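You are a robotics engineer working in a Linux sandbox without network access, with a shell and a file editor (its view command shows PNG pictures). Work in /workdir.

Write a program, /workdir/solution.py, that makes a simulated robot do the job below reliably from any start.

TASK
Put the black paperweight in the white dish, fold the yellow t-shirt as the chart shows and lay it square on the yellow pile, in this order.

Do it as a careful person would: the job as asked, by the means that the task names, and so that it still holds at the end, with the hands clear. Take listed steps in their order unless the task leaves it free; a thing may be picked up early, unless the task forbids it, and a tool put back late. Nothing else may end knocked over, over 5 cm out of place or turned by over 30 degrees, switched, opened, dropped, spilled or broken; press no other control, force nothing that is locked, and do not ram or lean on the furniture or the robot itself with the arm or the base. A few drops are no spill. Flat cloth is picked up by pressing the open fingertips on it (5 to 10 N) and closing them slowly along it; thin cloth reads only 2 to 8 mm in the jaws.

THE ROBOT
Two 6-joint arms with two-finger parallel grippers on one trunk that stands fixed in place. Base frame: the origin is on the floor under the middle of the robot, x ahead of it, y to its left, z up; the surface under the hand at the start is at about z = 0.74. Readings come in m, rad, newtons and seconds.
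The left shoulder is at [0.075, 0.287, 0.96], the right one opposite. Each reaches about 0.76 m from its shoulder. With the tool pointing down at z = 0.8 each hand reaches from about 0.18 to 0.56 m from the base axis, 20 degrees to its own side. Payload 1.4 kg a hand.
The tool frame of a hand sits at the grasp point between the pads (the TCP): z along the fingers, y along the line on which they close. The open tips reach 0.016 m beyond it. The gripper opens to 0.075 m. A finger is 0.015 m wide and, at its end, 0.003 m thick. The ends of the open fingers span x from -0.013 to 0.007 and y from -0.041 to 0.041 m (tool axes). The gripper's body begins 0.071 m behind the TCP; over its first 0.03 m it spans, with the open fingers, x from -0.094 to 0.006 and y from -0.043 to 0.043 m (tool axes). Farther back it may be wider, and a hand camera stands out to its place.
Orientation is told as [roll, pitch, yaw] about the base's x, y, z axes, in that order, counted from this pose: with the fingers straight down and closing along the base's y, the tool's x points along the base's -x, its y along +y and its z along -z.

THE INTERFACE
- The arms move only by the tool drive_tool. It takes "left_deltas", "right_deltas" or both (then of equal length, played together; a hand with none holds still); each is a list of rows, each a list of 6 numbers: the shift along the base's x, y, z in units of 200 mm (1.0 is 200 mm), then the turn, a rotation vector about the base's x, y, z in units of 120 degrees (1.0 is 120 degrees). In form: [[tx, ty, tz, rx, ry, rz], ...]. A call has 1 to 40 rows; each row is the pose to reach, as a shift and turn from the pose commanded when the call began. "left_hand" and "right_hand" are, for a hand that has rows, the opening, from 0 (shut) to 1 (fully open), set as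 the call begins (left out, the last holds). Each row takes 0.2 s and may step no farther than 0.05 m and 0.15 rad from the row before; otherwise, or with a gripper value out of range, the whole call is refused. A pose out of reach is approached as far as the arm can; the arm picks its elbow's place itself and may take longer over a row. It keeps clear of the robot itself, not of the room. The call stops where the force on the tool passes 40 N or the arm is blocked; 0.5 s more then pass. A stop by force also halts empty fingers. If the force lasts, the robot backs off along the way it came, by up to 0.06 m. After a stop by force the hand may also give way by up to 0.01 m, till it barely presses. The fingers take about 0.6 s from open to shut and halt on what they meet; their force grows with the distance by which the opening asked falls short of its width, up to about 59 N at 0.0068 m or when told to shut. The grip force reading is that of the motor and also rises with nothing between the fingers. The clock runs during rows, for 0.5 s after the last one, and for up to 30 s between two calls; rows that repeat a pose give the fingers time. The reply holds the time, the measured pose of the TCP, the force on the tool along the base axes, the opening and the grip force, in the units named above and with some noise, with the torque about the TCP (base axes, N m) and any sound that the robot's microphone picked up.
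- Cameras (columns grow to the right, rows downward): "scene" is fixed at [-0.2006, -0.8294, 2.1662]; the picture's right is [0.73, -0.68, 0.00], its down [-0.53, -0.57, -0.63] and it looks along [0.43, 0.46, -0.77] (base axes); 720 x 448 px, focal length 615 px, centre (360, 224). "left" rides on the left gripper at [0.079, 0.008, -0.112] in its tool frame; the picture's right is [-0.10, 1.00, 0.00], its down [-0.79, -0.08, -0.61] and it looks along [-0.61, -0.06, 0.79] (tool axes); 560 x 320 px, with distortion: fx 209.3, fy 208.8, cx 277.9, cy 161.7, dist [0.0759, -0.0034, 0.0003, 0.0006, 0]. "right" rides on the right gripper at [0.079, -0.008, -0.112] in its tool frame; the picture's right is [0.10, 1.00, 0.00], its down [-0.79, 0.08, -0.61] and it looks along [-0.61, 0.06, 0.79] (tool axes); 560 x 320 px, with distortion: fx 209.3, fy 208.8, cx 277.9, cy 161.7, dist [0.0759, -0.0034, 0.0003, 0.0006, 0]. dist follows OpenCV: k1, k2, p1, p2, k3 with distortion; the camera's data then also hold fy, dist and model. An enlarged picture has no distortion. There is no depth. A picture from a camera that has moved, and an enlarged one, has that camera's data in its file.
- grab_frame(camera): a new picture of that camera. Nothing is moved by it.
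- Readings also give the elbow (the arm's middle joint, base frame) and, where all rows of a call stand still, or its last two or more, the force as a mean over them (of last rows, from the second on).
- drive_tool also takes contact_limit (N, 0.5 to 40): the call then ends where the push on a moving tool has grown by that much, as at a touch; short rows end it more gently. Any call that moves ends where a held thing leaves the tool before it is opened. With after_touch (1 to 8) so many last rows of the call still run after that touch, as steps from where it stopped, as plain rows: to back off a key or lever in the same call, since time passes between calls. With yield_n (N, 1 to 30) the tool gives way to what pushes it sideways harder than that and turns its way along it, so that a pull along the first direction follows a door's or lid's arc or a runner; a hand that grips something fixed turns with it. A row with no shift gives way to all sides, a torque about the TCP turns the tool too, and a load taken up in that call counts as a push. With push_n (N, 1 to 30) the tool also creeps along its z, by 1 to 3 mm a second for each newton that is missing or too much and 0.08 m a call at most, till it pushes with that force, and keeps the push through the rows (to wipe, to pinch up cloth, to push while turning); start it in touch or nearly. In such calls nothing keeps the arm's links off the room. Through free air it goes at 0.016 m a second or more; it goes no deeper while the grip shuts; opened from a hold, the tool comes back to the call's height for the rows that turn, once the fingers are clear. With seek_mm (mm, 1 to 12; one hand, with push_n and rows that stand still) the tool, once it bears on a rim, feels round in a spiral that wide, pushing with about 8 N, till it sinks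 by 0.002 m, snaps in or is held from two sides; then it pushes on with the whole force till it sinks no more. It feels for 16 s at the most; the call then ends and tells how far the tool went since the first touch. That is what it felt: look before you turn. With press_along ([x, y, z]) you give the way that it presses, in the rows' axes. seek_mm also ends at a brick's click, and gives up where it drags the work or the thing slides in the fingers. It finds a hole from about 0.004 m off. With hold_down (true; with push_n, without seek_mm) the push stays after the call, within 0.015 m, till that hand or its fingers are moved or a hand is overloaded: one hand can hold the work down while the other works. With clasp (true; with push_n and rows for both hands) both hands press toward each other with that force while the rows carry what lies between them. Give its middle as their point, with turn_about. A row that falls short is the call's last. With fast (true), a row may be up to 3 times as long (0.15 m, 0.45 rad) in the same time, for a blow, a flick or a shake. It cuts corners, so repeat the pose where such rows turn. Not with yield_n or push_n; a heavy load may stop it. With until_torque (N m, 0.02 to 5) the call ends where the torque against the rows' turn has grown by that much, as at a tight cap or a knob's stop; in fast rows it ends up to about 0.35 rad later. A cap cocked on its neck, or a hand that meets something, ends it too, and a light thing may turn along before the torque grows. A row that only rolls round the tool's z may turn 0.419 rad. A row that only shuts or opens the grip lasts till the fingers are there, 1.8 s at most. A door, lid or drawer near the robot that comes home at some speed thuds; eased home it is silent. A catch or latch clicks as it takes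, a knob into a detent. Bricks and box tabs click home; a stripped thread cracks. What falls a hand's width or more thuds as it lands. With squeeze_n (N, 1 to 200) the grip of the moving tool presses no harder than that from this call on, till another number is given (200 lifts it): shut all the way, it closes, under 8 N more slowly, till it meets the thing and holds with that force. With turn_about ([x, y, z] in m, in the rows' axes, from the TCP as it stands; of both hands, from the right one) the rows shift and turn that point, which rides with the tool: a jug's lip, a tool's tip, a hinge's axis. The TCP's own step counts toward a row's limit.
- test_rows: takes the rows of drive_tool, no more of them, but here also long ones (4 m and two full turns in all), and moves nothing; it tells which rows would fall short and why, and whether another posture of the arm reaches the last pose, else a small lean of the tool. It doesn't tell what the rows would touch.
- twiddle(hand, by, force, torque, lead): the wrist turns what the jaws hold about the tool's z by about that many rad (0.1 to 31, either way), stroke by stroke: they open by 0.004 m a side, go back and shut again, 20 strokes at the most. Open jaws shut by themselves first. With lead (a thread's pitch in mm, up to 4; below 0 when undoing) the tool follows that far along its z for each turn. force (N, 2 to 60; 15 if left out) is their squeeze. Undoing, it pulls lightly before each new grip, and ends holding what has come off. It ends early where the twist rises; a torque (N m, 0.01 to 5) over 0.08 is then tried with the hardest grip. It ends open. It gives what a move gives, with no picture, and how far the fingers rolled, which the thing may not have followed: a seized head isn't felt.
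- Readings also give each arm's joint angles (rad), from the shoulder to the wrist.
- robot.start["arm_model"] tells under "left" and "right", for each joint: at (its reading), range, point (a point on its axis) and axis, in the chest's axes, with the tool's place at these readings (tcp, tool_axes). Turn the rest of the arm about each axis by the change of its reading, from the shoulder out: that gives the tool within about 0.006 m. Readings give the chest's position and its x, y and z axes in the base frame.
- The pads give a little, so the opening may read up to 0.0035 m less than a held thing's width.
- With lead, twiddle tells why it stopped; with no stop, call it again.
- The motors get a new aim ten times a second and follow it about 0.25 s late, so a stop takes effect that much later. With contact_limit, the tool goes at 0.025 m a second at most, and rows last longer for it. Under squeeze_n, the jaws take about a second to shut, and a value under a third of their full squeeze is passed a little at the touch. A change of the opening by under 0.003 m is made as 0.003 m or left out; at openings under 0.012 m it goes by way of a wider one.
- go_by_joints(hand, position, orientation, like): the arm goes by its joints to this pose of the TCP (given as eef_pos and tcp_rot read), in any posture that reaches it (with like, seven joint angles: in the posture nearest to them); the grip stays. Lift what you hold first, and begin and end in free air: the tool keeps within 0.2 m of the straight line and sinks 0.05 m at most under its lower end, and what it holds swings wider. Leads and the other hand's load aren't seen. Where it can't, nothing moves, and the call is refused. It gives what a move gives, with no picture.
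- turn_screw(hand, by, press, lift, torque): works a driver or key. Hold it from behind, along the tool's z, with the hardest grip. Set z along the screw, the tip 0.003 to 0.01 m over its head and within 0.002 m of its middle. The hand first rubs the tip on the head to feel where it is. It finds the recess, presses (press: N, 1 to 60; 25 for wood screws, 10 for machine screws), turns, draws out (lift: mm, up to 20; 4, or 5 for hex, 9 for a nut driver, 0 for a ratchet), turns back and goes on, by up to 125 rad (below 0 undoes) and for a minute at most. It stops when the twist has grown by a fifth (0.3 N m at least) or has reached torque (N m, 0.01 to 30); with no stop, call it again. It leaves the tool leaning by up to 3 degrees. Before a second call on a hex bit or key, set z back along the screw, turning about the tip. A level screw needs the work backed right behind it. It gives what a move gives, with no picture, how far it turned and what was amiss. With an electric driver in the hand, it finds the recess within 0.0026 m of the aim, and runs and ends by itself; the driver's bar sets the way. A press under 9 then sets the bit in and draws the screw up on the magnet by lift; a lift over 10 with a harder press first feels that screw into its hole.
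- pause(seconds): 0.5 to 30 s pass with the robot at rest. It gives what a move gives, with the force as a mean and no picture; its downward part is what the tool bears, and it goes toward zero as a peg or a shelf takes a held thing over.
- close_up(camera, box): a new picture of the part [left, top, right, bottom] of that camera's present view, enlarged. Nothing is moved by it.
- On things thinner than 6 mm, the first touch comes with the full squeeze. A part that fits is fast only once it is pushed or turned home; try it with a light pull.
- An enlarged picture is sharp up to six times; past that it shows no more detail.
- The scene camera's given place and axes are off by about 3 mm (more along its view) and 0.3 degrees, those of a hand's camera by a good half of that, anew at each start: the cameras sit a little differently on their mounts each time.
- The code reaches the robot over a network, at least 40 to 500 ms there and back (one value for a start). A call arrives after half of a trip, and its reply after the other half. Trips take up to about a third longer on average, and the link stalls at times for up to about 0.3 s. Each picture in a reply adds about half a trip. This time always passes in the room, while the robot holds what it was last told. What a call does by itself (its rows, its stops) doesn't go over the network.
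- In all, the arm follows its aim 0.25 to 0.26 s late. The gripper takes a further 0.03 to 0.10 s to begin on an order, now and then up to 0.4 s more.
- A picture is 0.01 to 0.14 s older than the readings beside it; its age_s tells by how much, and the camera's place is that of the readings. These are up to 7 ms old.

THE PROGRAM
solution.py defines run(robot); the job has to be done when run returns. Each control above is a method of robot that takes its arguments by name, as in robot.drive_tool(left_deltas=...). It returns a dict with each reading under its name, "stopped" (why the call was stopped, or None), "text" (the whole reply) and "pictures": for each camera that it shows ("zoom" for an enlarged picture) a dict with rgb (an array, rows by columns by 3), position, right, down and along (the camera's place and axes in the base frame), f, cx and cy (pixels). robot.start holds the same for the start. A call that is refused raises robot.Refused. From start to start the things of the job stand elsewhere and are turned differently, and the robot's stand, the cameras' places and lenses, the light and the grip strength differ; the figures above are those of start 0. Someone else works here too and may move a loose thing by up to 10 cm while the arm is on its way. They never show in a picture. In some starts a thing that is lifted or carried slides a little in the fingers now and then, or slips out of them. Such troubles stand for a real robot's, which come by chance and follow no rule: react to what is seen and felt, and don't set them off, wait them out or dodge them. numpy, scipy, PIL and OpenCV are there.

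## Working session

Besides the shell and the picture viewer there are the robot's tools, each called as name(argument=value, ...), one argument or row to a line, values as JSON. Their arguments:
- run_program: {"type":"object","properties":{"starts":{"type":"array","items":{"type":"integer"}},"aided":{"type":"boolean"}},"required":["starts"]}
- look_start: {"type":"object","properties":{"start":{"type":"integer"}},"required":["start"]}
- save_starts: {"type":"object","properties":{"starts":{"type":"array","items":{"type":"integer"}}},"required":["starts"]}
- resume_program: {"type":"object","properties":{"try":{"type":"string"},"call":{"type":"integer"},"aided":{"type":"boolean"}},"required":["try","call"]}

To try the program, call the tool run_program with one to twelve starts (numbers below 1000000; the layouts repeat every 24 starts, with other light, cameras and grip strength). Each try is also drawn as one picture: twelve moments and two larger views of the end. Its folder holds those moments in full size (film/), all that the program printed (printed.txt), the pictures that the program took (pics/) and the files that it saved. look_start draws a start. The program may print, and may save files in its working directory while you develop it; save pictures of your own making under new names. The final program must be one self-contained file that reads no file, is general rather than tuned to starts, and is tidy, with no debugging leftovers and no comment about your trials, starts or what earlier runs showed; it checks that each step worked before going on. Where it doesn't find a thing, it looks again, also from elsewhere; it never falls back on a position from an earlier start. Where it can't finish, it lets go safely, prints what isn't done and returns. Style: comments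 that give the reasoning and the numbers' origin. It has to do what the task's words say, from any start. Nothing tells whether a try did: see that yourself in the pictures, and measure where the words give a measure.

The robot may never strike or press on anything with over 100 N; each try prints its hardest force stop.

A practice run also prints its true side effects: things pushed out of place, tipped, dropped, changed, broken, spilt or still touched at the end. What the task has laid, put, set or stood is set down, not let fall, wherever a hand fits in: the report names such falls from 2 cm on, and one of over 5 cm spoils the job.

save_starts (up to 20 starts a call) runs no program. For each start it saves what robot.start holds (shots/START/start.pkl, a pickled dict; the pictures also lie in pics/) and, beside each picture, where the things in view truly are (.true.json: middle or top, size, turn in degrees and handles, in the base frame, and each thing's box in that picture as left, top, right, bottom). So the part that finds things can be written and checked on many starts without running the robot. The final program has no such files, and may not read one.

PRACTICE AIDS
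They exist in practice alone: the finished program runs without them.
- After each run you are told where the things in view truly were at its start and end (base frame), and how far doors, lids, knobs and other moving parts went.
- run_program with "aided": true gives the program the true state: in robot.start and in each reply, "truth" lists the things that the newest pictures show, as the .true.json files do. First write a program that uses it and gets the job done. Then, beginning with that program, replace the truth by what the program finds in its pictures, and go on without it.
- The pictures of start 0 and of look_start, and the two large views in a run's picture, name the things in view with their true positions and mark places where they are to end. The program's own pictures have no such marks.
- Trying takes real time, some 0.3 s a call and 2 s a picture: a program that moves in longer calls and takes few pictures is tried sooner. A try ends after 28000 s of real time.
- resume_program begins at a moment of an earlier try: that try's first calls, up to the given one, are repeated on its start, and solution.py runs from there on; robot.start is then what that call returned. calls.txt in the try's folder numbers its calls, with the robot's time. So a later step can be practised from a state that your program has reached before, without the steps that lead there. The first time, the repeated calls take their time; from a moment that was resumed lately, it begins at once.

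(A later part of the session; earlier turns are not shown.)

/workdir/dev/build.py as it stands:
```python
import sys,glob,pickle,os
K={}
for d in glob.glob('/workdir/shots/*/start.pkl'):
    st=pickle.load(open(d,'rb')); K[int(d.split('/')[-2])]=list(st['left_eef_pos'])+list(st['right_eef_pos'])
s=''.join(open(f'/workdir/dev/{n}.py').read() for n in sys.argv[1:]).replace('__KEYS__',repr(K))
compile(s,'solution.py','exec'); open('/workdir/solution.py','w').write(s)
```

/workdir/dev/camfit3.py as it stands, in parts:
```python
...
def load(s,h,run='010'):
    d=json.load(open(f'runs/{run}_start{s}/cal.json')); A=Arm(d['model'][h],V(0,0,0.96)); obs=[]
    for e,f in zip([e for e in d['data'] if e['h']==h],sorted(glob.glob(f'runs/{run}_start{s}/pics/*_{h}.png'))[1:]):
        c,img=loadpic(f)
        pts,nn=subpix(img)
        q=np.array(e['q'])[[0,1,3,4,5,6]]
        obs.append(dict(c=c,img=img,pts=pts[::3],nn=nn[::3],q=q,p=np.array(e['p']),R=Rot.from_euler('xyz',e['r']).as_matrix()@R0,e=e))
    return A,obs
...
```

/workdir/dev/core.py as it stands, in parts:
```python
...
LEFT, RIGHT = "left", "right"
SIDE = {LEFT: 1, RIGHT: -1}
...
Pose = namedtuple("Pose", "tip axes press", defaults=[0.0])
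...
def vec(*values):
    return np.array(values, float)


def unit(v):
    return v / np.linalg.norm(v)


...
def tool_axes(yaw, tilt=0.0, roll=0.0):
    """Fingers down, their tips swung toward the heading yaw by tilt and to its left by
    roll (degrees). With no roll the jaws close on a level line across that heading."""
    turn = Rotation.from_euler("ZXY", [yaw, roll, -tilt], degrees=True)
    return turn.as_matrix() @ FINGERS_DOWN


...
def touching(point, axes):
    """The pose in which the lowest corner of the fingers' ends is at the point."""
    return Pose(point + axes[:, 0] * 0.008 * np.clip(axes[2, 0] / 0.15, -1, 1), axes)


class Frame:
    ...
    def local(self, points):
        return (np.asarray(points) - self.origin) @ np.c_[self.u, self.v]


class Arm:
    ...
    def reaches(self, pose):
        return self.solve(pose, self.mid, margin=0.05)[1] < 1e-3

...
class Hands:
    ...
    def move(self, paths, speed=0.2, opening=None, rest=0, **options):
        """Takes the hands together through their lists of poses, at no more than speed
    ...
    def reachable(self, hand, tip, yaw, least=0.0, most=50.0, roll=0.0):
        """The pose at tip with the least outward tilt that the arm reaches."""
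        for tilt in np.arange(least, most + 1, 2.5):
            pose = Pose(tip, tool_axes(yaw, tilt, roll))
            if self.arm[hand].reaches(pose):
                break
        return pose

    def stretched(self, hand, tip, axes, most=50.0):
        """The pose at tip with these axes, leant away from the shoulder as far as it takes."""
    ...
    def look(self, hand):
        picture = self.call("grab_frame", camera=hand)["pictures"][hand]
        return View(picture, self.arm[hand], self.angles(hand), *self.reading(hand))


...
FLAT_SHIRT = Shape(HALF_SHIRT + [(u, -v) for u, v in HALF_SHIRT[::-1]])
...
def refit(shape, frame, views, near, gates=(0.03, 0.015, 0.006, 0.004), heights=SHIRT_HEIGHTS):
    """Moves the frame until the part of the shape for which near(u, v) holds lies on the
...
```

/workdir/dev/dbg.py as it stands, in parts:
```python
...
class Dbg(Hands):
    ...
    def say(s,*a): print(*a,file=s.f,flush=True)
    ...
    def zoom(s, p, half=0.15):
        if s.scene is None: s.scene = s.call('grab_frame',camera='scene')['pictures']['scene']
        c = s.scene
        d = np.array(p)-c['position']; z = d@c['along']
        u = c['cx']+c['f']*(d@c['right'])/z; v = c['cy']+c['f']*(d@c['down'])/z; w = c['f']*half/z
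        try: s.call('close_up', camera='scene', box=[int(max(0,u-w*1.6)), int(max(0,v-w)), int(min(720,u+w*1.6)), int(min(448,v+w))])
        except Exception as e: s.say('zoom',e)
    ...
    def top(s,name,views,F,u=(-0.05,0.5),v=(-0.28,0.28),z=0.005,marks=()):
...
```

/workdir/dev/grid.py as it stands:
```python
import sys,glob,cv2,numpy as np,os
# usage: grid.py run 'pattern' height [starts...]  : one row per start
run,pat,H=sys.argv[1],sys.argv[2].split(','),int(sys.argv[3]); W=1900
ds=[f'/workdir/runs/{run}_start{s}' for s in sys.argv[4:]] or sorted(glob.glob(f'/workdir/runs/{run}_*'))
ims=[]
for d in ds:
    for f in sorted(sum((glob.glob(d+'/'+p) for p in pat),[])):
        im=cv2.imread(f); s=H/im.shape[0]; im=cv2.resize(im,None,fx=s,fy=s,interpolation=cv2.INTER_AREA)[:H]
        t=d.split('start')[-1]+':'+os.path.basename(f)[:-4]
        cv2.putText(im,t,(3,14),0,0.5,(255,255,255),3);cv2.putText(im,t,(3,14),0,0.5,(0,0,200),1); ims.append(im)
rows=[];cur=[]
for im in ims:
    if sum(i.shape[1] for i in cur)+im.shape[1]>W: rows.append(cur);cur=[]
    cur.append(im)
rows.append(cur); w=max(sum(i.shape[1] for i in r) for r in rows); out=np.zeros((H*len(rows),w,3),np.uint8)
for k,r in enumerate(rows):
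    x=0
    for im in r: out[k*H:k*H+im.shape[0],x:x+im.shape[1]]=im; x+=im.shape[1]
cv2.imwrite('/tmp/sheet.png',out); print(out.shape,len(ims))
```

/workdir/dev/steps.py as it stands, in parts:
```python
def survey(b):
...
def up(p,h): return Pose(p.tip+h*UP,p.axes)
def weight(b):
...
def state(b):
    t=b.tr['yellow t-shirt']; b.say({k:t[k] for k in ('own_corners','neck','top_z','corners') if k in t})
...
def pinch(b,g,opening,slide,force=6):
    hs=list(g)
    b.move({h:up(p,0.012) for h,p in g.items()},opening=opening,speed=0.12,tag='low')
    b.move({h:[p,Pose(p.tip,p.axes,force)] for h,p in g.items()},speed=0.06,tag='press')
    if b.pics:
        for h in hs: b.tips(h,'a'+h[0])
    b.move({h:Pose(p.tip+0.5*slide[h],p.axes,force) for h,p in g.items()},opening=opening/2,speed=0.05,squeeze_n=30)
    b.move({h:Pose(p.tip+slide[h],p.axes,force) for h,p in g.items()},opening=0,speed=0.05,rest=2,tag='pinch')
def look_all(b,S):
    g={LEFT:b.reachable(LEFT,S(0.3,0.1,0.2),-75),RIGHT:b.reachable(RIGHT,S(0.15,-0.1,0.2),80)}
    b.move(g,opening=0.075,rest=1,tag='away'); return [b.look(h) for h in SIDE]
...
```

View /tmp/sheet.png

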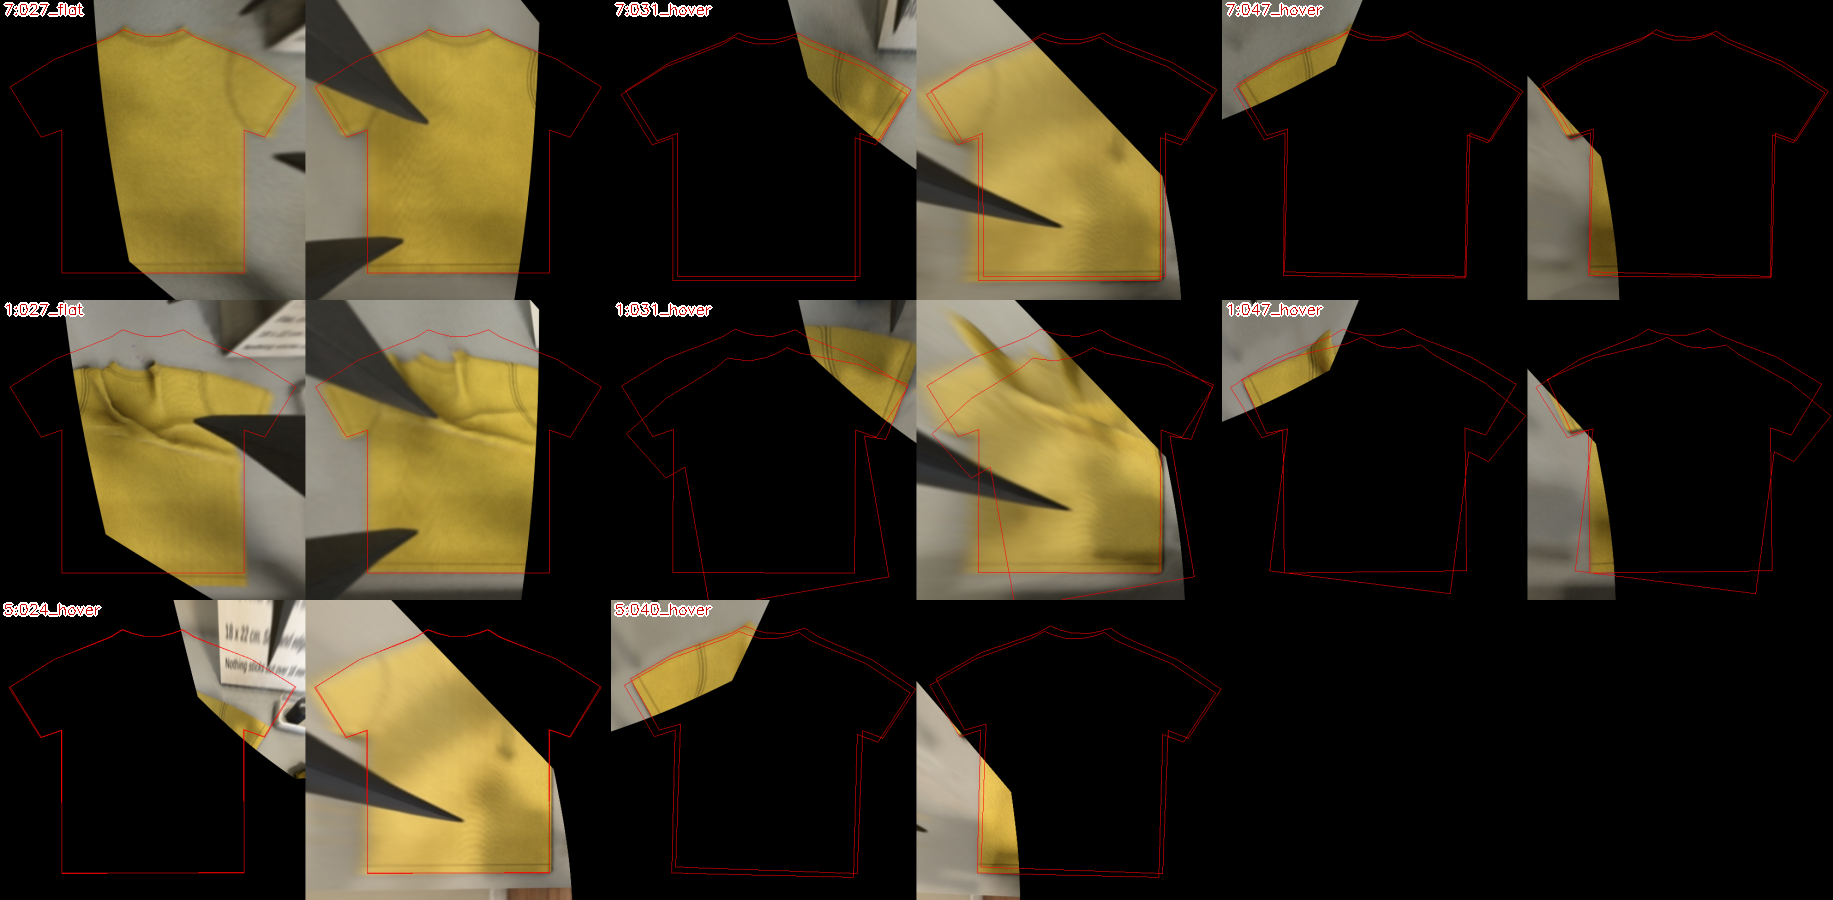

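```bash
cd /workdir; for s in 5 24 1; do for f in runs/015_start$s/pics/*_{left,right}.json; do python3 -c "
import json,sys;d=json.load(open('$f'));print('$f'[-14:-5],d.get('age_s'),end='; ')"; done; echo; done; grep -E 'press|drag|away|hover' runs/015_start1/log.txt | head -5| cut -c1-200;  grep -E 'away|hover' runs/015_start24/log.txt | cut -c1-200; cat runs/015_start24/calls.txt | tail -4 | cut -c1-200; ls runs/015_start1/film; python3 - <<'E'
import cv2,glob,numpy as np
a=[cv2.imread(sorted(glob.glob(f'/workdir/runs/015_start{s}/pics/*_left.png'))[i]) for s,i in ((24,-1),(5,-3),(1,-4))]
f=sorted(glob.glob('/workdir/runs/015_start1/film/*.png'))
b=[cv2.resize(cv2.imread(x),(560,350)) for x in f[3:6]]
cv2.imwrite('/tmp/sheet.png',np.vstack([np.hstack(a),np.hstack(b)]))
E
```

```text
/000_left 0.046; /002_left 0.034; /006_left 0.02; /009_left 0.045; /013_left 0.036; /028_left 0.046; /047_left 0.034; /066_left 0.044; 000_right 0.023; 003_right 0.03; 007_right 0.04; 010_right 0.042; 014_right 0.022; 029_right 0.032; 048_right 0.021; 067_right 0.03; 
/000_left 0.085; /002_left 0.065; /006_left 0.069; /009_left 0.092; /013_left 0.073; /028_left 0.081; /048_left 0.096; /068_left 0.076; 000_right 0.067; 003_right 0.098; 007_right 0.068; 010_right 0.088; 014_right 0.072; 029_right 0.09; 049_right 0.072; 069_right 0.085; 
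/000_left 0.018; /002_left 0.045; /006_left 0.036; /009_left 0.023; /013_left 0.029; /032_left 0.028; /037_left 0.043; /056_left 0.021; /075_left 0.027; 000_right 0.024; 003_right 0.024; 007_right 0.038; 010_right 0.056; 014_right 0.052; 033_right 0.03; 038_right 0.032; 057_right 0.033; 076_right 0.056; 
[22] press    t=39 w=51 l [0.552 0.142 0.741] e=[-5  5 -2] 1d F=[-1  2  9] o=74.9
[23] drag     t=41 w=61 l [0.606 0.128 0.762] e=[ 7 -9 19] 3d F=[-4  0 10] o=74.9
[25] away     t=44 w=82 l [0.556 0.239 0.944] e=[19 -1  4] 4d F=[ 5 -2  1] o=74.9 | r [0.389 0.042 0.938] e=[ 2  2 -2] 1d F=[-3 -4 -2] o=74.9
[29] hover    t=50 w=92 l [ 0.545 -0.103  0.801] e=[ -7   3 -15] 2d F=[-5  4 -1] o=74.9 | r [ 0.254 -0.019  0.814] e=[-1 -3 -3] 1d F=[ 0 -1  1] o=74.9
[33] press    t=53 w=114 l [ 0.553 -0.101  0.745] e=[ 4  3 -1] 1d F=[ 2 -2 10] o=30.4 | r [ 0.251 -0.008  0.748] e=[0 1 2] 1d F=[ 0 -2 11] o=30.0
[22] hover    t=44 w=54 l [ 0.585 -0.075  0.768] e=[-24  18 -48] 7d F=[-3  3  0] o=75.1 | r [ 0.297 -0.028  0.814] e=[ 0 -2 -2] 0d F=[0 0 1] o=75.1
[38] hover    t=64 w=208 l [0.595 0.384 0.816] e=[-1  0  1] 0d F=[-5  1  0] o=75.1 | r [0.284 0.295 0.82 ] e=[1 4 4] 1d F=[-4 -6  0] o=74.5
[54] away     t=85 w=338 l [0.546 0.192 0.798] e=[ -82    0 -162] 22d F=[-3 -1  0] o=75.1 | r [0.374 0.079 0.961] e=[ 1 -2  1] 0d F=[-1 -2  0] o=75.1
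53 81.1 s drive_tool
54 84.9 s drive_tool
55 85.0 s grab_frame
56 85.3 s grab_frame
00_0s.png
01_7s.png
02_20s.png
03_26s.png
04_35s.png
05_41s.png
06_53s.png
07_60s.png
08_66s.png
09_72s.png
10_85s.png
11_88s.png
```

View /tmp/sheet.png

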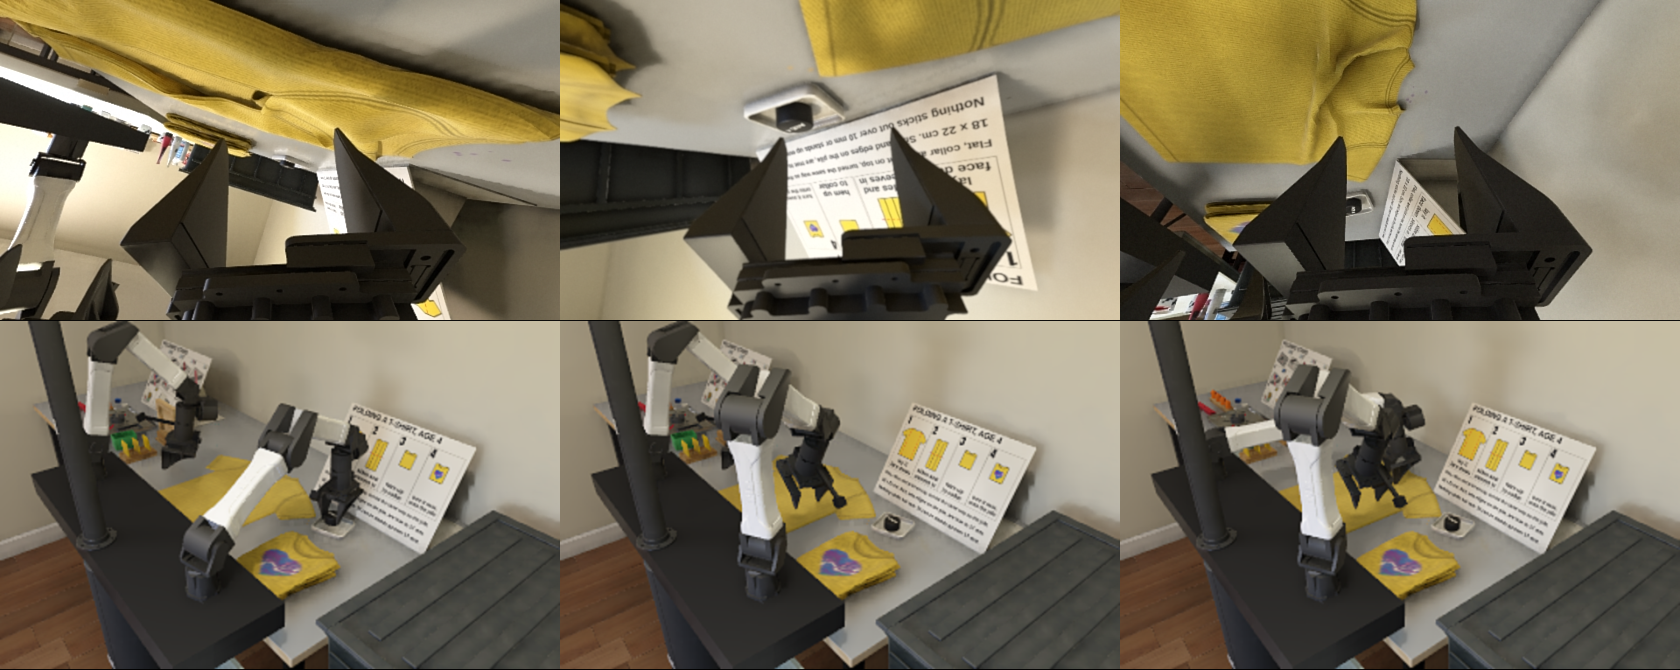

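```bash
cd /workdir; python3 - <<'E'
s=open('dev/steps.py').read()
a=s.index('def look_all(')
s=s[:a]+'''def back(p,d): return Pose(p.tip-d*p.axes[:,2],p.axes)
def level_grip(b,h,p,yaw):
    """least tilt that keeps the camera off the stand and reaches"""
    for tilt in np.r_[np.arange(0,47,2.5),np.arange(-2.5,-36,-2.5)]:
        g=touching(p,tool_axes(yaw,tilt))
        if (g.tip+g.axes@vec(0.082,0,-0.128))[0]>0.178 and b.arm[h].reaches(g): return g
def air(b,h,p,yaw):
    return level_grip(b,h,p,yaw) or b.stretched(h,p,tool_axes(yaw))
def park(b,h):
    sg=SIDE[h]; b.move({h:[up(b.goal[h],max(0,0.86-b.goal[h].tip[2])),b.reachable(h,vec(0.33,sg*0.36,0.93),0)]},speed=0.3)
def stroke(b,h,S,sg,grip,inward,region,fold,land,tag):
    P=b.P; op=P['op']; m=vec(1,sg); turn=sg*np.degrees(np.arctan2(inward[0],-inward[1]))*-1
    g=level_grip(b,h,S(*grip*m,0.001),S.yaw+turn)
    b.move({h:[up(b.goal[h],0.02),air(b,h,g.tip-0.09*g.axes[:,2]*[0.8 if g.axes[0,2]>0 else 0,0.8,1],S.yaw+turn)]},opening=0.075,rest=1,speed=0.25,tag='hover')
    view=b.look(h)
    A,n1=refit(FLAT_SHIRT,S,[view],region)
    b.say(tag,h,'refit',round(n1,2),(A(*grip*m)-S(*grip*m))[:2],round(A.yaw-S.yaw,1))
    if b.pics: b.top('hover',[view],S,marks=[S.local(np.array([A(*c) for c in FLAT_SHIRT.corners]))])
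    g=air(b,h,A(*grip*m,0.001),A.yaw+turn)
    pinch(b,{h:g},op,{h:(A(*inward*m)-A.origin)*op/2})
    G=grip+inward*op/2; first=S.local(A(*G*m))*m; r=G[1]-fold; last=vec(G[0],G[1]-2*r+P['slack'])
    def pose(s,lift=0,on=0):
        w=first+s*(last-first)+on*inward*[-1,1]
        z=0.001+lift+np.interp(s,[0,0.1,0.3,0.5,0.7,0.9,1],np.array([0,0.3,0.6,0.68,0.52,0.2,0])*r*P['arc']+np.array([0,0.4,0.8,1,1,1,1])*land)
        return air(b,h,S(*w*m,z),S.yaw+turn*(1-2*s))
    b.move({h:[pose(s) for s in (0,0.1,0.3,0.5,0.7,0.9,1)]},speed=0.12,tag='over')
    b.move({h:pose(1,on=P['on'])},opening=0.025,speed=0.06)
    b.move({h:pose(1,0.05,on=P['on'])})
    b.zoom(S(0.22,0),0.2)
    return A
def side(b,S,sg,fold=0.092):
    P=b.P; tip,low=vec(0.341,0.262),vec(0.249,0.205); t=unit(low-tip); n=vec(-t[1],t[0]); n*=-np.sign(n[1]); m=vec(1,sg)
    u=max(P['u'],0.195-S(0,sg*0.16)[0])
    stroke(b,LEFT,S,sg,vec(u,0.167-P['inside']),vec(0,-1),lambda u,v:(sg*v>0.03)&(u<0.2),P['hemfold'],0.008,'hem')
    for along in np.arange(P['along'],0.09,0.01):
        far=tip+along*t+P['inside']*n
        if level_grip(b,LEFT,S(*far*m,0.001),S.yaw+sg*32): break
    stroke(b,LEFT,S,sg,far,n,lambda u,v:(sg*v>0.172)|((sg*v>0)&(u>0.35)),fold,0.012+0.004*(sg>0),f'sleeve {along:.2f}')
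def strip_views(b,S):
    views=[]
    for u in (0.3,0.1):
        p=S(u,0.04,0.21); p[0]=np.clip(p[0],0.3,0.5)
        b.move({LEFT:b.reachable(LEFT,p,-85)},opening=0.075,rest=1,speed=0.3,tag='view'); views.append(b.look(LEFT))
    return views
def overview(b,S,name,marks=()):
    b.top(name,strip_views(b,S),S,marks=marks,v=(-0.16,0.16)); state(b)
'''
open('dev/steps.py','w').write(s)
E
cat > dev/e10.py <<'E'

def run(robot):
    b=Dbg(robot); b.pics=True
    b.P=dict(op=0.03,along=0.02,inside=0.016,slack=0.005,arc=1.0,on=0.035,u=0.02,hemfold=0.088)
    b.P.update({5:{},24:dict(u=0.06),27:dict(u=0.1),1:{},7:dict(u=0.06,arc=0.7),2:dict(u=0.04,on=0.05),29:dict(u=0.14)}.get(b.start,{}))
    S=survey(b); weight(b); park(b,RIGHT)
    M=[[(0,0.09),(0.43,0.09),(0.43,-0.09),(0,-0.09)]]
    side(b,S,-1)
    views=strip_views(b,S); b.top('half',views,S,marks=M)
    S,n=refit(FLAT_SHIRT,S,views,lambda u,v:v>-0.04); b.say('S',S.origin,S.yaw,n)
    side(b,S,1)
    overview(b,S,'top',M)
E
python3 dev/build.py core dbg steps e10; python3 -c "
import numpy as np
tip,low=np.array([0.341,0.262]),np.array([0.249,0.205]); t=(low-tip)/np.linalg.norm(low-tip); n=np.array([-t[1],t[0]]); n*=-np.sign(n[1]); print(n,-np.degrees(np.arctan2(n[0],-n[1])))"
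```

```text
[ 0.52667267 -0.85006817] -31.780915092983413
```

```bash
cd /workdir; sed -i 's/-inward\[1\]))\*-1/-inward[1]))/' dev/steps.py; python3 dev/build.py core dbg steps e10; grep -n 'turn=sg' solution.py
```

```text
574:    P=b.P; op=P['op']; m=vec(1,sg); turn=sg*np.degrees(np.arctan2(inward[0],-inward[1]))
```

run_program(
  starts=[5,24,27,1,7,2,29],
  aided=true,
)

```text
start 5: the program ran to its end; ended at 107 s after 72 calls; force stops 1, the hardest at 40 N; side effects: none; picture: runs/016_start5/film.png
truly, at the start (base frame, m): black paperweight middle [0.389, -0.257, 0.794], turned -89.0 degrees; tee dish top [0.652, -0.187, 0.744], turned -100.0 degrees; yellow t-shirt middle [0.512, 0.146, 0.742], its own corners (two of the hem, then the upper outer ends) [[0.28, -0.02, 0.742], [0.281, 0.313, 0.742], [0.628, 0.398, 0.743], [0.626, -0.107, 0.743]], the middle of its top edge [0.715, 0.145, 0.742], 100% lying open; folded yellow t-shirt middle [0.407, -0.259, 0.771], turned -88.0 degrees; folded yellow t-shirt middle [0.405, -0.255, 0.75], turned -90.0 degrees
truly, at the end (base frame, m): black paperweight middle [0.647, -0.183, 0.756], turned -86.0 degrees; tee dish top [0.652, -0.183, 0.744], turned -101.0 degrees; yellow t-shirt middle [0.483, 0.142, 0.744], its own corners (two of the hem, then the upper outer ends) [[0.263, 0.075, 0.756], [0.277, 0.206, 0.76], [0.573, 0.376, 0.742], [0.579, -0.102, 0.741]], the middle of its top edge [0.684, 0.141, 0.742], 88% lying open; folded yellow t-shirt middle [0.407, -0.258, 0.771], turned -88.0 degrees; folded yellow t-shirt middle [0.405, -0.255, 0.75], turned -90.0 degrees; white dish middle [0.652, -0.183, 0.748], turned -101.0 degrees; tote lid middle [0.545,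 -0.725, 0.886], turned 180.0 degrees

start 24: the program ran to its end; ended at 116 s after 72 calls; force stops 0; side effects: none; picture: runs/016_start24/film.png
truly, at the start (base frame, m): black paperweight middle [0.394, -0.251, 0.794], turned -94.0 degrees; tee dish top [0.63, -0.291, 0.744], turned -110.0 degrees; yellow t-shirt middle [0.498, 0.137, 0.742], its own corners (two of the hem, then the upper outer ends) [[0.277, -0.042, 0.742], [0.257, 0.29, 0.742], [0.598, 0.396, 0.743], [0.627, -0.108, 0.743]], the middle of its top edge [0.701, 0.149, 0.742], 100% lying open; folded yellow t-shirt middle [0.411, -0.255, 0.771], turned -92.0 degrees; folded yellow t-shirt middle [0.41, -0.254, 0.75], turned -95.0 degrees; white dish middle [0.63, -0.291, 0.748], turned -110.0 degrees
truly, at the end (base frame, m): black paperweight middle [0.623, -0.287, 0.756], turned -101.0 degrees; tee dish top [0.63, -0.291, 0.744], turned -110.0 degrees; yellow t-shirt middle [0.491, 0.14, 0.748], its own corners (two of the hem, then the upper outer ends) [[0.268, 0.133, 0.757], [0.277, 0.165, 0.756], [0.604, 0.079, 0.757], [0.612, 0.185, 0.749]], the middle of its top edge [0.686, 0.142, 0.742], 48% lying open; folded yellow t-shirt middle [0.388, -0.254, 0.771], turned -93.0 degrees; folded yellow t-shirt middle [0.4, -0.254, 0.75], turned -95.0 degrees; white dish middle [0.63, -0.291, 0.748], turned -110.0 degrees; tote lid middle [0.545, -0.725, 0.886], turned 180.0 degrees

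start 27: the program ran to its end; ended at 111 s after 72 calls; force stops 0; side effects: none; picture: runs/016_start27/film.png
truly, at the start (base frame, m): black paperweight middle [0.343, -0.277, 0.794], turned -95.0 degrees; tee dish top [0.623, -0.18, 0.744], turned -86.0 degrees; yellow t-shirt middle [0.441, 0.171, 0.742], its own corners (two of the hem, then the upper outer ends) [[0.206, 0.01, 0.742], [0.214, 0.342, 0.742], [0.562, 0.42, 0.743], [0.55, -0.084, 0.743]], the middle of its top edge [0.644, 0.166, 0.742], 100% lying open; folded yellow t-shirt middle [0.36, -0.282, 0.771], turned -94.0 degrees; folded yellow t-shirt middle [0.359, -0.282, 0.75], turned -96.0 degrees; tote lid middle [0.495, -0.725, 0.886], turned 180.0 degrees; storage tote middle [0.495, -0.725, 0.737], turned 180.0 degrees
truly, at the end (base frame, m): black paperweight middle [0.618, -0.179, 0.756], turned -86.0 degrees; tee dish top [0.625, -0.182, 0.744], turned -86.0 degrees; yellow t-shirt middle [0.428, 0.181, 0.747], its own corners (two of the hem, then the upper outer ends) [[0.216, 0.134, 0.765], [0.222, 0.218, 0.763], [0.479, 0.384, 0.742], [0.531, 0.215, 0.748]], the middle of its top edge [0.629, 0.18, 0.742], 58% lying open; folded yellow t-shirt middle [0.361, -0.281, 0.771], turned -94.0 degrees; folded yellow t-shirt middle [0.359, -0.281, 0.75], turned -96.0 degrees; white dish middle [0.625, -0.182, 0.748], turned -86.0 degrees; tote lid middle [0.495, -0.725, 0.886], turned 180.0 degrees; cup divider middle [0.309, 0.58, 0.778], turned -90.0 degrees; cup divider middle [0.349, 0.58, 0.778], turned -90.0 degrees; cup divider middle [0.389, 0.58, 0.778], turned -90.0 degrees

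start 1: the program ran to its end; ended at 109 s after 72 calls; force stops 0; side effects: none; picture: runs/016_start1/film.png
truly, at the start (base frame, m): black paperweight middle [0.3, -0.251, 0.794], turned -91.0 degrees; tee dish top [0.535, -0.192, 0.744], turned -72.0 degrees; yellow t-shirt middle [0.426, 0.14, 0.742], its own corners (two of the hem, then the upper outer ends) [[0.195, -0.027, 0.742], [0.195, 0.306, 0.742], [0.541, 0.392, 0.743], [0.541, -0.113, 0.743]], the middle of its top edge [0.629, 0.14, 0.742], 100% lying open; folded yellow t-shirt middle [0.318, -0.255, 0.771], turned -90.0 degrees; folded yellow t-shirt middle [0.316, -0.252, 0.75], turned -92.0 degrees; white dish middle [0.535, -0.192, 0.748], turned -72.0 degrees
truly, at the end (base frame, m): black paperweight middle [0.533, -0.19, 0.756], turned -89.0 degrees; yellow t-shirt middle [0.413, 0.115, 0.745], its own corners (two of the hem, then the upper outer ends) [[0.197, 0.088, 0.75], [0.205, 0.178, 0.754], [0.517, 0.075, 0.753], [0.502, -0.106, 0.742]], the middle of its top edge [0.614, 0.135, 0.742], 70% lying open; folded yellow t-shirt middle [0.318, -0.255, 0.771], turned -90.0 degrees; folded yellow t-shirt middle [0.316, -0.252, 0.75], turned -92.0 degrees; white dish middle [0.535, -0.192, 0.748], turned -72.0 degrees; tote lid middle [0.445, -0.725, 0.886], turned 180.0 degrees; cup divider middle [0.299, 0.58, 0.778], turned -90.0 degrees; cup divider middle [0.339, 0.58, 0.778], turned -90.0 degrees; cup divider middle [0.259, 0.58, 0.778], turned -90.0 degrees; folding chart middle [0.723, -0.218, 0.873], turned -89.0 degrees; divider block middle [0.3, 0.58, 0.75], turned -90.0 degrees

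start 7: the program ran to its end; ended at 120 s after 72 calls; force stops 0; side effects: none; picture: runs/016_start7/film.png
truly, at the start (base frame, m): black paperweight middle [0.301, -0.292, 0.794], turned -91.0 degrees; tee dish top [0.532, -0.391, 0.744], turned -77.0 degrees; yellow t-shirt middle [0.406, 0.029, 0.742], its own corners (two of the hem, then the upper outer ends) [[0.179, -0.143, 0.742], [0.17, 0.189, 0.742], [0.514, 0.284, 0.743], [0.527, -0.22, 0.743]], the middle of its top edge [0.609, 0.034, 0.742], 100% lying open; folded yellow t-shirt middle [0.319, -0.296, 0.771], turned -90.0 degrees; folded yellow t-shirt middle [0.317, -0.293, 0.75], turned -93.0 degrees; white dish middle [0.532, -0.391, 0.748], turned -77.0 degrees
truly, at the end (base frame, m): black paperweight middle [0.526, -0.386, 0.756], turned -104.0 degrees; tee dish top [0.532, -0.391, 0.744], turned -77.0 degrees; yellow t-shirt middle [0.395, 0.036, 0.747], its own corners (two of the hem, then the upper outer ends) [[0.185, 0.017, 0.757], [0.205, 0.058, 0.757], [0.508, -0.019, 0.757], [0.496, 0.072, 0.757]], the middle of its top edge [0.593, 0.039, 0.742], 54% lying open; folded yellow t-shirt middle [0.319, -0.296, 0.771], turned -90.0 degrees; folded yellow t-shirt middle [0.317, -0.293, 0.75], turned -93.0 degrees; white dish middle [0.532, -0.391, 0.748], turned -77.0 degrees; folding chart middle [0.744, -0.29, 0.873], turned -92.0 degrees

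start 2: the program ran to its end; ended at 112 s after 72 calls; force stops 0; side effects: none; picture: runs/016_start2/film.png
truly, at the start (base frame, m): black paperweight middle [0.296, -0.272, 0.794], turned -87.0 degrees; tee dish top [0.536, -0.19, 0.744], turned -103.0 degrees; yellow t-shirt middle [0.41, 0.156, 0.742], its own corners (two of the hem, then the upper outer ends) [[0.175, -0.005, 0.742], [0.183, 0.328, 0.742], [0.531, 0.405, 0.743], [0.519, -0.099, 0.743]], the middle of its top edge [0.613, 0.151, 0.742], 100% lying open; folded yellow t-shirt middle [0.314, -0.274, 0.771], turned -86.0 degrees; tote lid middle [0.445, -0.725, 0.886], turned 180.0 degrees; folded yellow t-shirt middle [0.315, -0.269, 0.75], turned -89.0 degrees; storage tote middle [0.445, -0.725, 0.737], turned 180.0 degrees; white dish middle [0.536, -0.19, 0.748], turned -103.0 degrees
truly, at the end (base frame, m): black paperweight middle [0.532, -0.187, 0.756], turned -83.0 degrees; tee dish top [0.536, -0.19, 0.744], turned -103.0 degrees; yellow t-shirt middle [0.391, 0.142, 0.747], its own corners (two of the hem, then the upper outer ends) [[0.201, 0.155, 0.756], [0.182, 0.261, 0.746], [0.482, 0.063, 0.76], [0.49, 0.188, 0.757]], the middle of its top edge [0.588, 0.111, 0.742], 52% lying open; folded yellow t-shirt middle [0.314, -0.274, 0.771], turned -86.0 degrees; folded yellow t-shirt middle [0.315, -0.269, 0.75], turned -89.0 degrees; white dish middle [0.536, -0.19, 0.748], turned -103.0 degrees; tote lid middle [0.445, -0.725, 0.886], turned 180.0 degrees; folding chart middle [0.718, -0.233, 0.873], turned -87.0 degrees

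start 29: the program ran to its end; ended at 105 s after 72 calls; force stops 0; side effects: none; picture: runs/016_start29/film.png
truly, at the start (base frame, m): black paperweight middle [0.389, -0.257, 0.794], turned -89.0 degrees; tee dish top [0.652, -0.187, 0.744], turned -100.0 degrees; yellow t-shirt middle [0.512, 0.146, 0.742], its own corners (two of the hem, then the upper outer ends) [[0.28, -0.02, 0.742], [0.281, 0.313, 0.742], [0.628, 0.398, 0.743], [0.626, -0.107, 0.743]], the middle of its top edge [0.715, 0.145, 0.742], 100% lying open; folded yellow t-shirt middle [0.407, -0.259, 0.771], turned -88.0 degrees; folded yellow t-shirt middle [0.405, -0.255, 0.75], turned -90.0 degrees; white dish middle [0.652, -0.187, 0.748], turned -100.0 degrees
truly, at the end (base frame, m): black paperweight middle [0.648, -0.185, 0.756], turned -88.0 degrees; tee dish top [0.652, -0.183, 0.744], turned -101.0 degrees; yellow t-shirt middle [0.497, 0.145, 0.747], its own corners (two of the hem, then the upper outer ends) [[0.31, 0.034, 0.748], [0.347, 0.283, 0.742], [0.556, 0.353, 0.742], [0.55, -0.067, 0.742]], the middle of its top edge [0.701, 0.143, 0.742], 71% lying open; folded yellow t-shirt middle [0.407, -0.259, 0.771], turned -88.0 degrees; folded yellow t-shirt middle [0.405, -0.255, 0.75], turned -90.0 degrees; cup divider middle [0.359, 0.58, 0.778], turned -90.0 degrees; cup divider middle [0.399, 0.58, 0.778], turned -90.0 degrees; white dish middle [0.652, -0.183, 0.748], turned -101.0 degrees; divider block middle [0.4, 0.58, 0.75], turned -90.0 degrees; tote lid middle [0.545, -0.725, 0.886], turned 180.0 degrees
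```

```bash
cd /workdir; for s in 5 24 27 1 7 2 29; do echo == $s; grep -E '!!|pinch|refit' runs/016_start$s/log.txt | sed 's/t=[0-9]* w=[0-9]*//; s/left refit//' | cut -c1-135; done; python3 dev/grid.py 016 '*top.png' 400
```

```text
== 5
hem  1.0 [-0.0007  0.0017] 0.5
[27] pinch     l [0.3   0.006 0.745] e=[ 0 -6  4] 1d F=[ 0 -3  5] o=3.4
sleeve 0.04  0.0 [0. 0.] 0.0
[38] pinch     l [ 0.605 -0.076  0.751] e=[-3 -4  4] 1d F=[ 1 -2  5] o=0.0
hem  1.0 [ 0.0037 -0.0165] 4.6
[53] pinch     l [0.303 0.307 0.745] e=[-4  6  4] 2d F=[ 1  1 11] o=2.2
sleeve 0.02  0.0 [0. 0.] 0.0
   !![61] stopped in row 4 (left hand): the force on the tool passed its limit at 40 N (the readings are from after the stop); the comm
[64] pinch     l [0.622 0.368 0.725] e=[-16   2 -19] 4d F=[2 0 8] o=0.0
== 24
hem  1.0 [-0.0023  0.0007] 0.3
[27] pinch     l [ 0.332 -0.014  0.743] e=[ 0 -6  2] 1d F=[ 2 -4  6] o=3.1
sleeve 0.03  0.75 [-0.0644  0.0115] -13.9
[38] pinch     l [ 0.549 -0.079  0.747] e=[-6 -7  2] 2d F=[-3  1  8] o=2.4
hem  1.0 [-0.0041  0.016 ] 3.1
[53] pinch     l [0.319 0.283 0.741] e=[-4  8  0] 2d F=[-3  2  7] o=2.0
sleeve 0.02  0.49 [-0.0493 -0.0076] 16.9
[64] pinch     l [0.555 0.345 0.741] e=[-7  5  0] 2d F=[4 2 9] o=1.7
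== 27
hem  0.56 [ 0.0001 -0.0002] 0.4
[27] pinch     l [0.306 0.034 0.743] e=[-1 -3  2] 1d F=[ 0 -2  7] o=3.4
sleeve 0.02  0.54 [-0.0552  0.0369] -20.6
[38] pinch     l [ 0.49  -0.036  0.744] e=[-8 -6  1] 1d F=[ 3 -3 11] o=1.7
hem  0.0 [0. 0.] 0.0
[53] pinch     l [0.307 0.29  0.742] e=[-4 10  1] 2d F=[-2  2 11] o=3.7
sleeve 0.02  0.34 [-0.0203  0.0236] 2.0
[64] pinch     l [0.524 0.392 0.739] e=[-8  2 -2] 2d F=[-6  0  7] o=0.0
== 1
hem  0.95 [-0.0056 -0.0032] 0.7
[27] pinch     l [0.202 0.001 0.744] e=[ 0  0 -1] 1d F=[ 1 -2  4] o=2.0
sleeve 0.02  0.75 [-0.0071 -0.0352] -9.9
[38] pinch     l [ 0.525 -0.134  0.747] e=[-10  -7   1] 2d F=[ 0 -2  6] o=0.0
hem  0.8 [-0.0047 -0.0126] 3.7
[53] pinch     l [0.207 0.276 0.74 ] e=[ 4  2 -4] 1d F=[0 2 5] o=2.3
sleeve 0.02  0.71 [-0.03   -0.0097] 11.6
[64] pinch     l [0.503 0.355 0.738] e=[-8  7 -3] 2d F=[-2  1  7] o=3.6
== 7
hem  0.98 [-0.0037  0.0001] 0.1
[27] pinch     l [ 0.226 -0.114  0.743] e=[-1 -2  0] 1d F=[ 1 -5  5] o=3.5
sleeve 0.04  0.85 [-0.0496  0.0116] -12.5
[38] pinch     l [ 0.455 -0.187  0.749] e=[-6 -9  4] 2d F=[-1  0  7] o=2.3
hem  0.86 [-0.0218 -0.0106] 2.9
[53] pinch     l [0.194 0.174 0.744] e=[-2  4  0] 1d F=[-2  2  6] o=3.1
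sleeve 0.02  0.87 [-0.0125 -0.0041] 4.4
[64] pinch     l [0.49  0.266 0.742] e=[-6  9  1] 2d F=[-4  2  8] o=3.9
== 2
hem  0.82 [-0.0273 -0.0001] 1.0
[27] pinch     l [0.179 0.025 0.748] e=[-3  1  2] 0d F=[ 1 -4  6] o=2.9
sleeve 0.02  0.72 [-0.0326  0.0098] -10.1
[38] pinch     l [ 0.485 -0.071  0.747] e=[-3 -2  3] 0d F=[-1 -1  8] o=4.0
hem  0.62 [-0.0311 -0.0009] 2.0
[53] pinch     l [0.178 0.306 0.747] e=[-3  2  2] 1d F=[2 1 6] o=0.0
sleeve 0.02  0.91 [0.0002 0.0039] 0.4
[64] pinch     l [0.519 0.384 0.743] e=[-5  8  2] 2d F=[-5  1  8] o=2.9
== 29
hem  0.41 [0.     0.0157] 0.7
[27] pinch     l [0.421 0.017 0.745] e=[ 1 -9  4] 1d F=[ 1 -4  6] o=3.6
sleeve 0.04  0.0 [0. 0.] 0.0
[38] pinch     l [ 0.598 -0.081  0.75 ] e=[-10  -9   3] 2d F=[-2 -1  7] o=0.0
hem  0.42 [-0.0006 -0.0073] 2.9
[53] pinch     l [0.419 0.293 0.745] e=[-2  7  4] 1d F=[-2  2 10] o=2.5
sleeve 0.02  0.0 [0. 0.] 0.0
[64] pinch     l [0.63  0.376 0.746] e=[-2  3  2] 1d F=[ 2  0 11] o=0.0
(800, 1860, 3) 7
```

View /tmp/sheet.png

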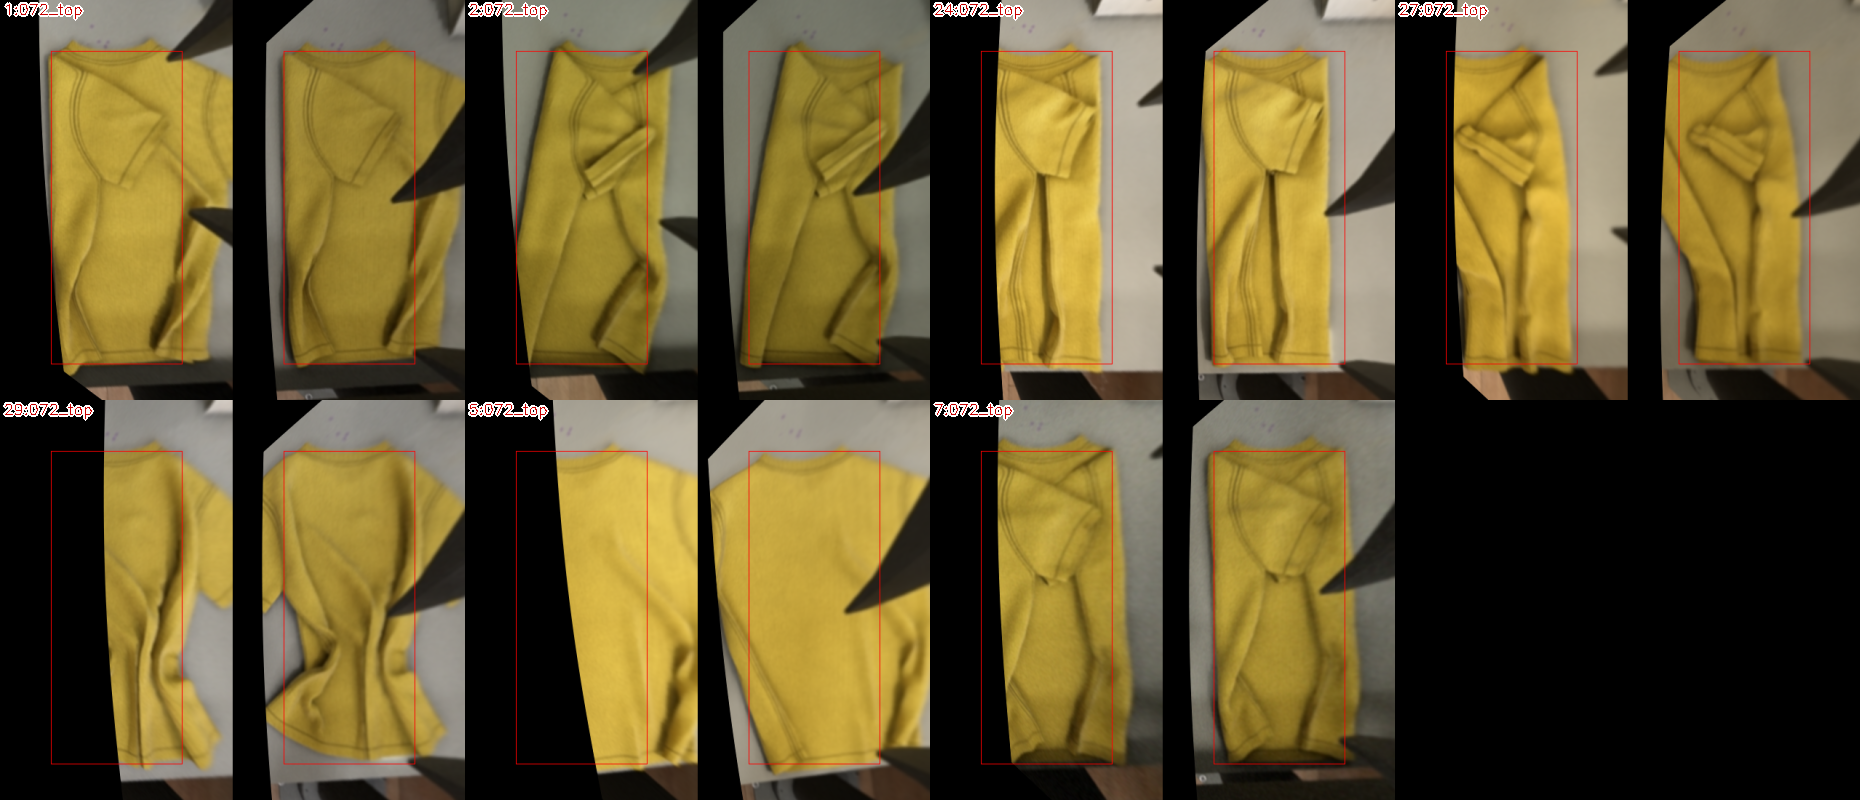

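```bash
cd /workdir; cat > dev/zs.py <<'E'
import cv2,glob,numpy as np,sys
run=sys.argv[1]; idx=eval(sys.argv[2]); rows=[]
for s in sys.argv[3:]:
    fs=[f for f in sorted(glob.glob(f'/workdir/runs/{run}_start{s}/pics/*zoom.png')) if cv2.imread(f).shape[0]==448]
    fs=fs[idx] if isinstance(idx,slice) else [fs[i] for i in idx]
    W=min(640,1900//len(fs)); ims=[cv2.resize(cv2.imread(f),(W,W*5//8),interpolation=cv2.INTER_AREA) for f in fs]
    cv2.putText(ims[0],s,(3,18),0,0.7,(0,0,255),2); rows.append(np.hstack(ims))
w=max(r.shape[1] for r in rows); cv2.imwrite('/tmp/sheet.png',np.vstack([np.pad(r,((0,0),(0,w-r.shape[1]),(0,0))) for r in rows]))
E
python3 dev/zs.py 016 'slice(0,4)' 24 5 27; python3 dev/grid.py 016 '*hover.png' 230 5 24 >/dev/null; cp /tmp/sheet.png /tmp/b.png; python3 dev/zs.py 016 'slice(0,4)' 24 5 27; python3 -c "
import cv2,numpy as np
a,b=cv2.imread('/tmp/sheet.png'),cv2.imread('/tmp/b.png'); b=np.pad(b,((0,0),(0,max(0,a.shape[1]-b.shape[1])),(0,0)))[:,:a.shape[1]]; cv2.imwrite('/tmp/sheet.png',np.vstack([a,b]))"
```

```text
(no output)
```

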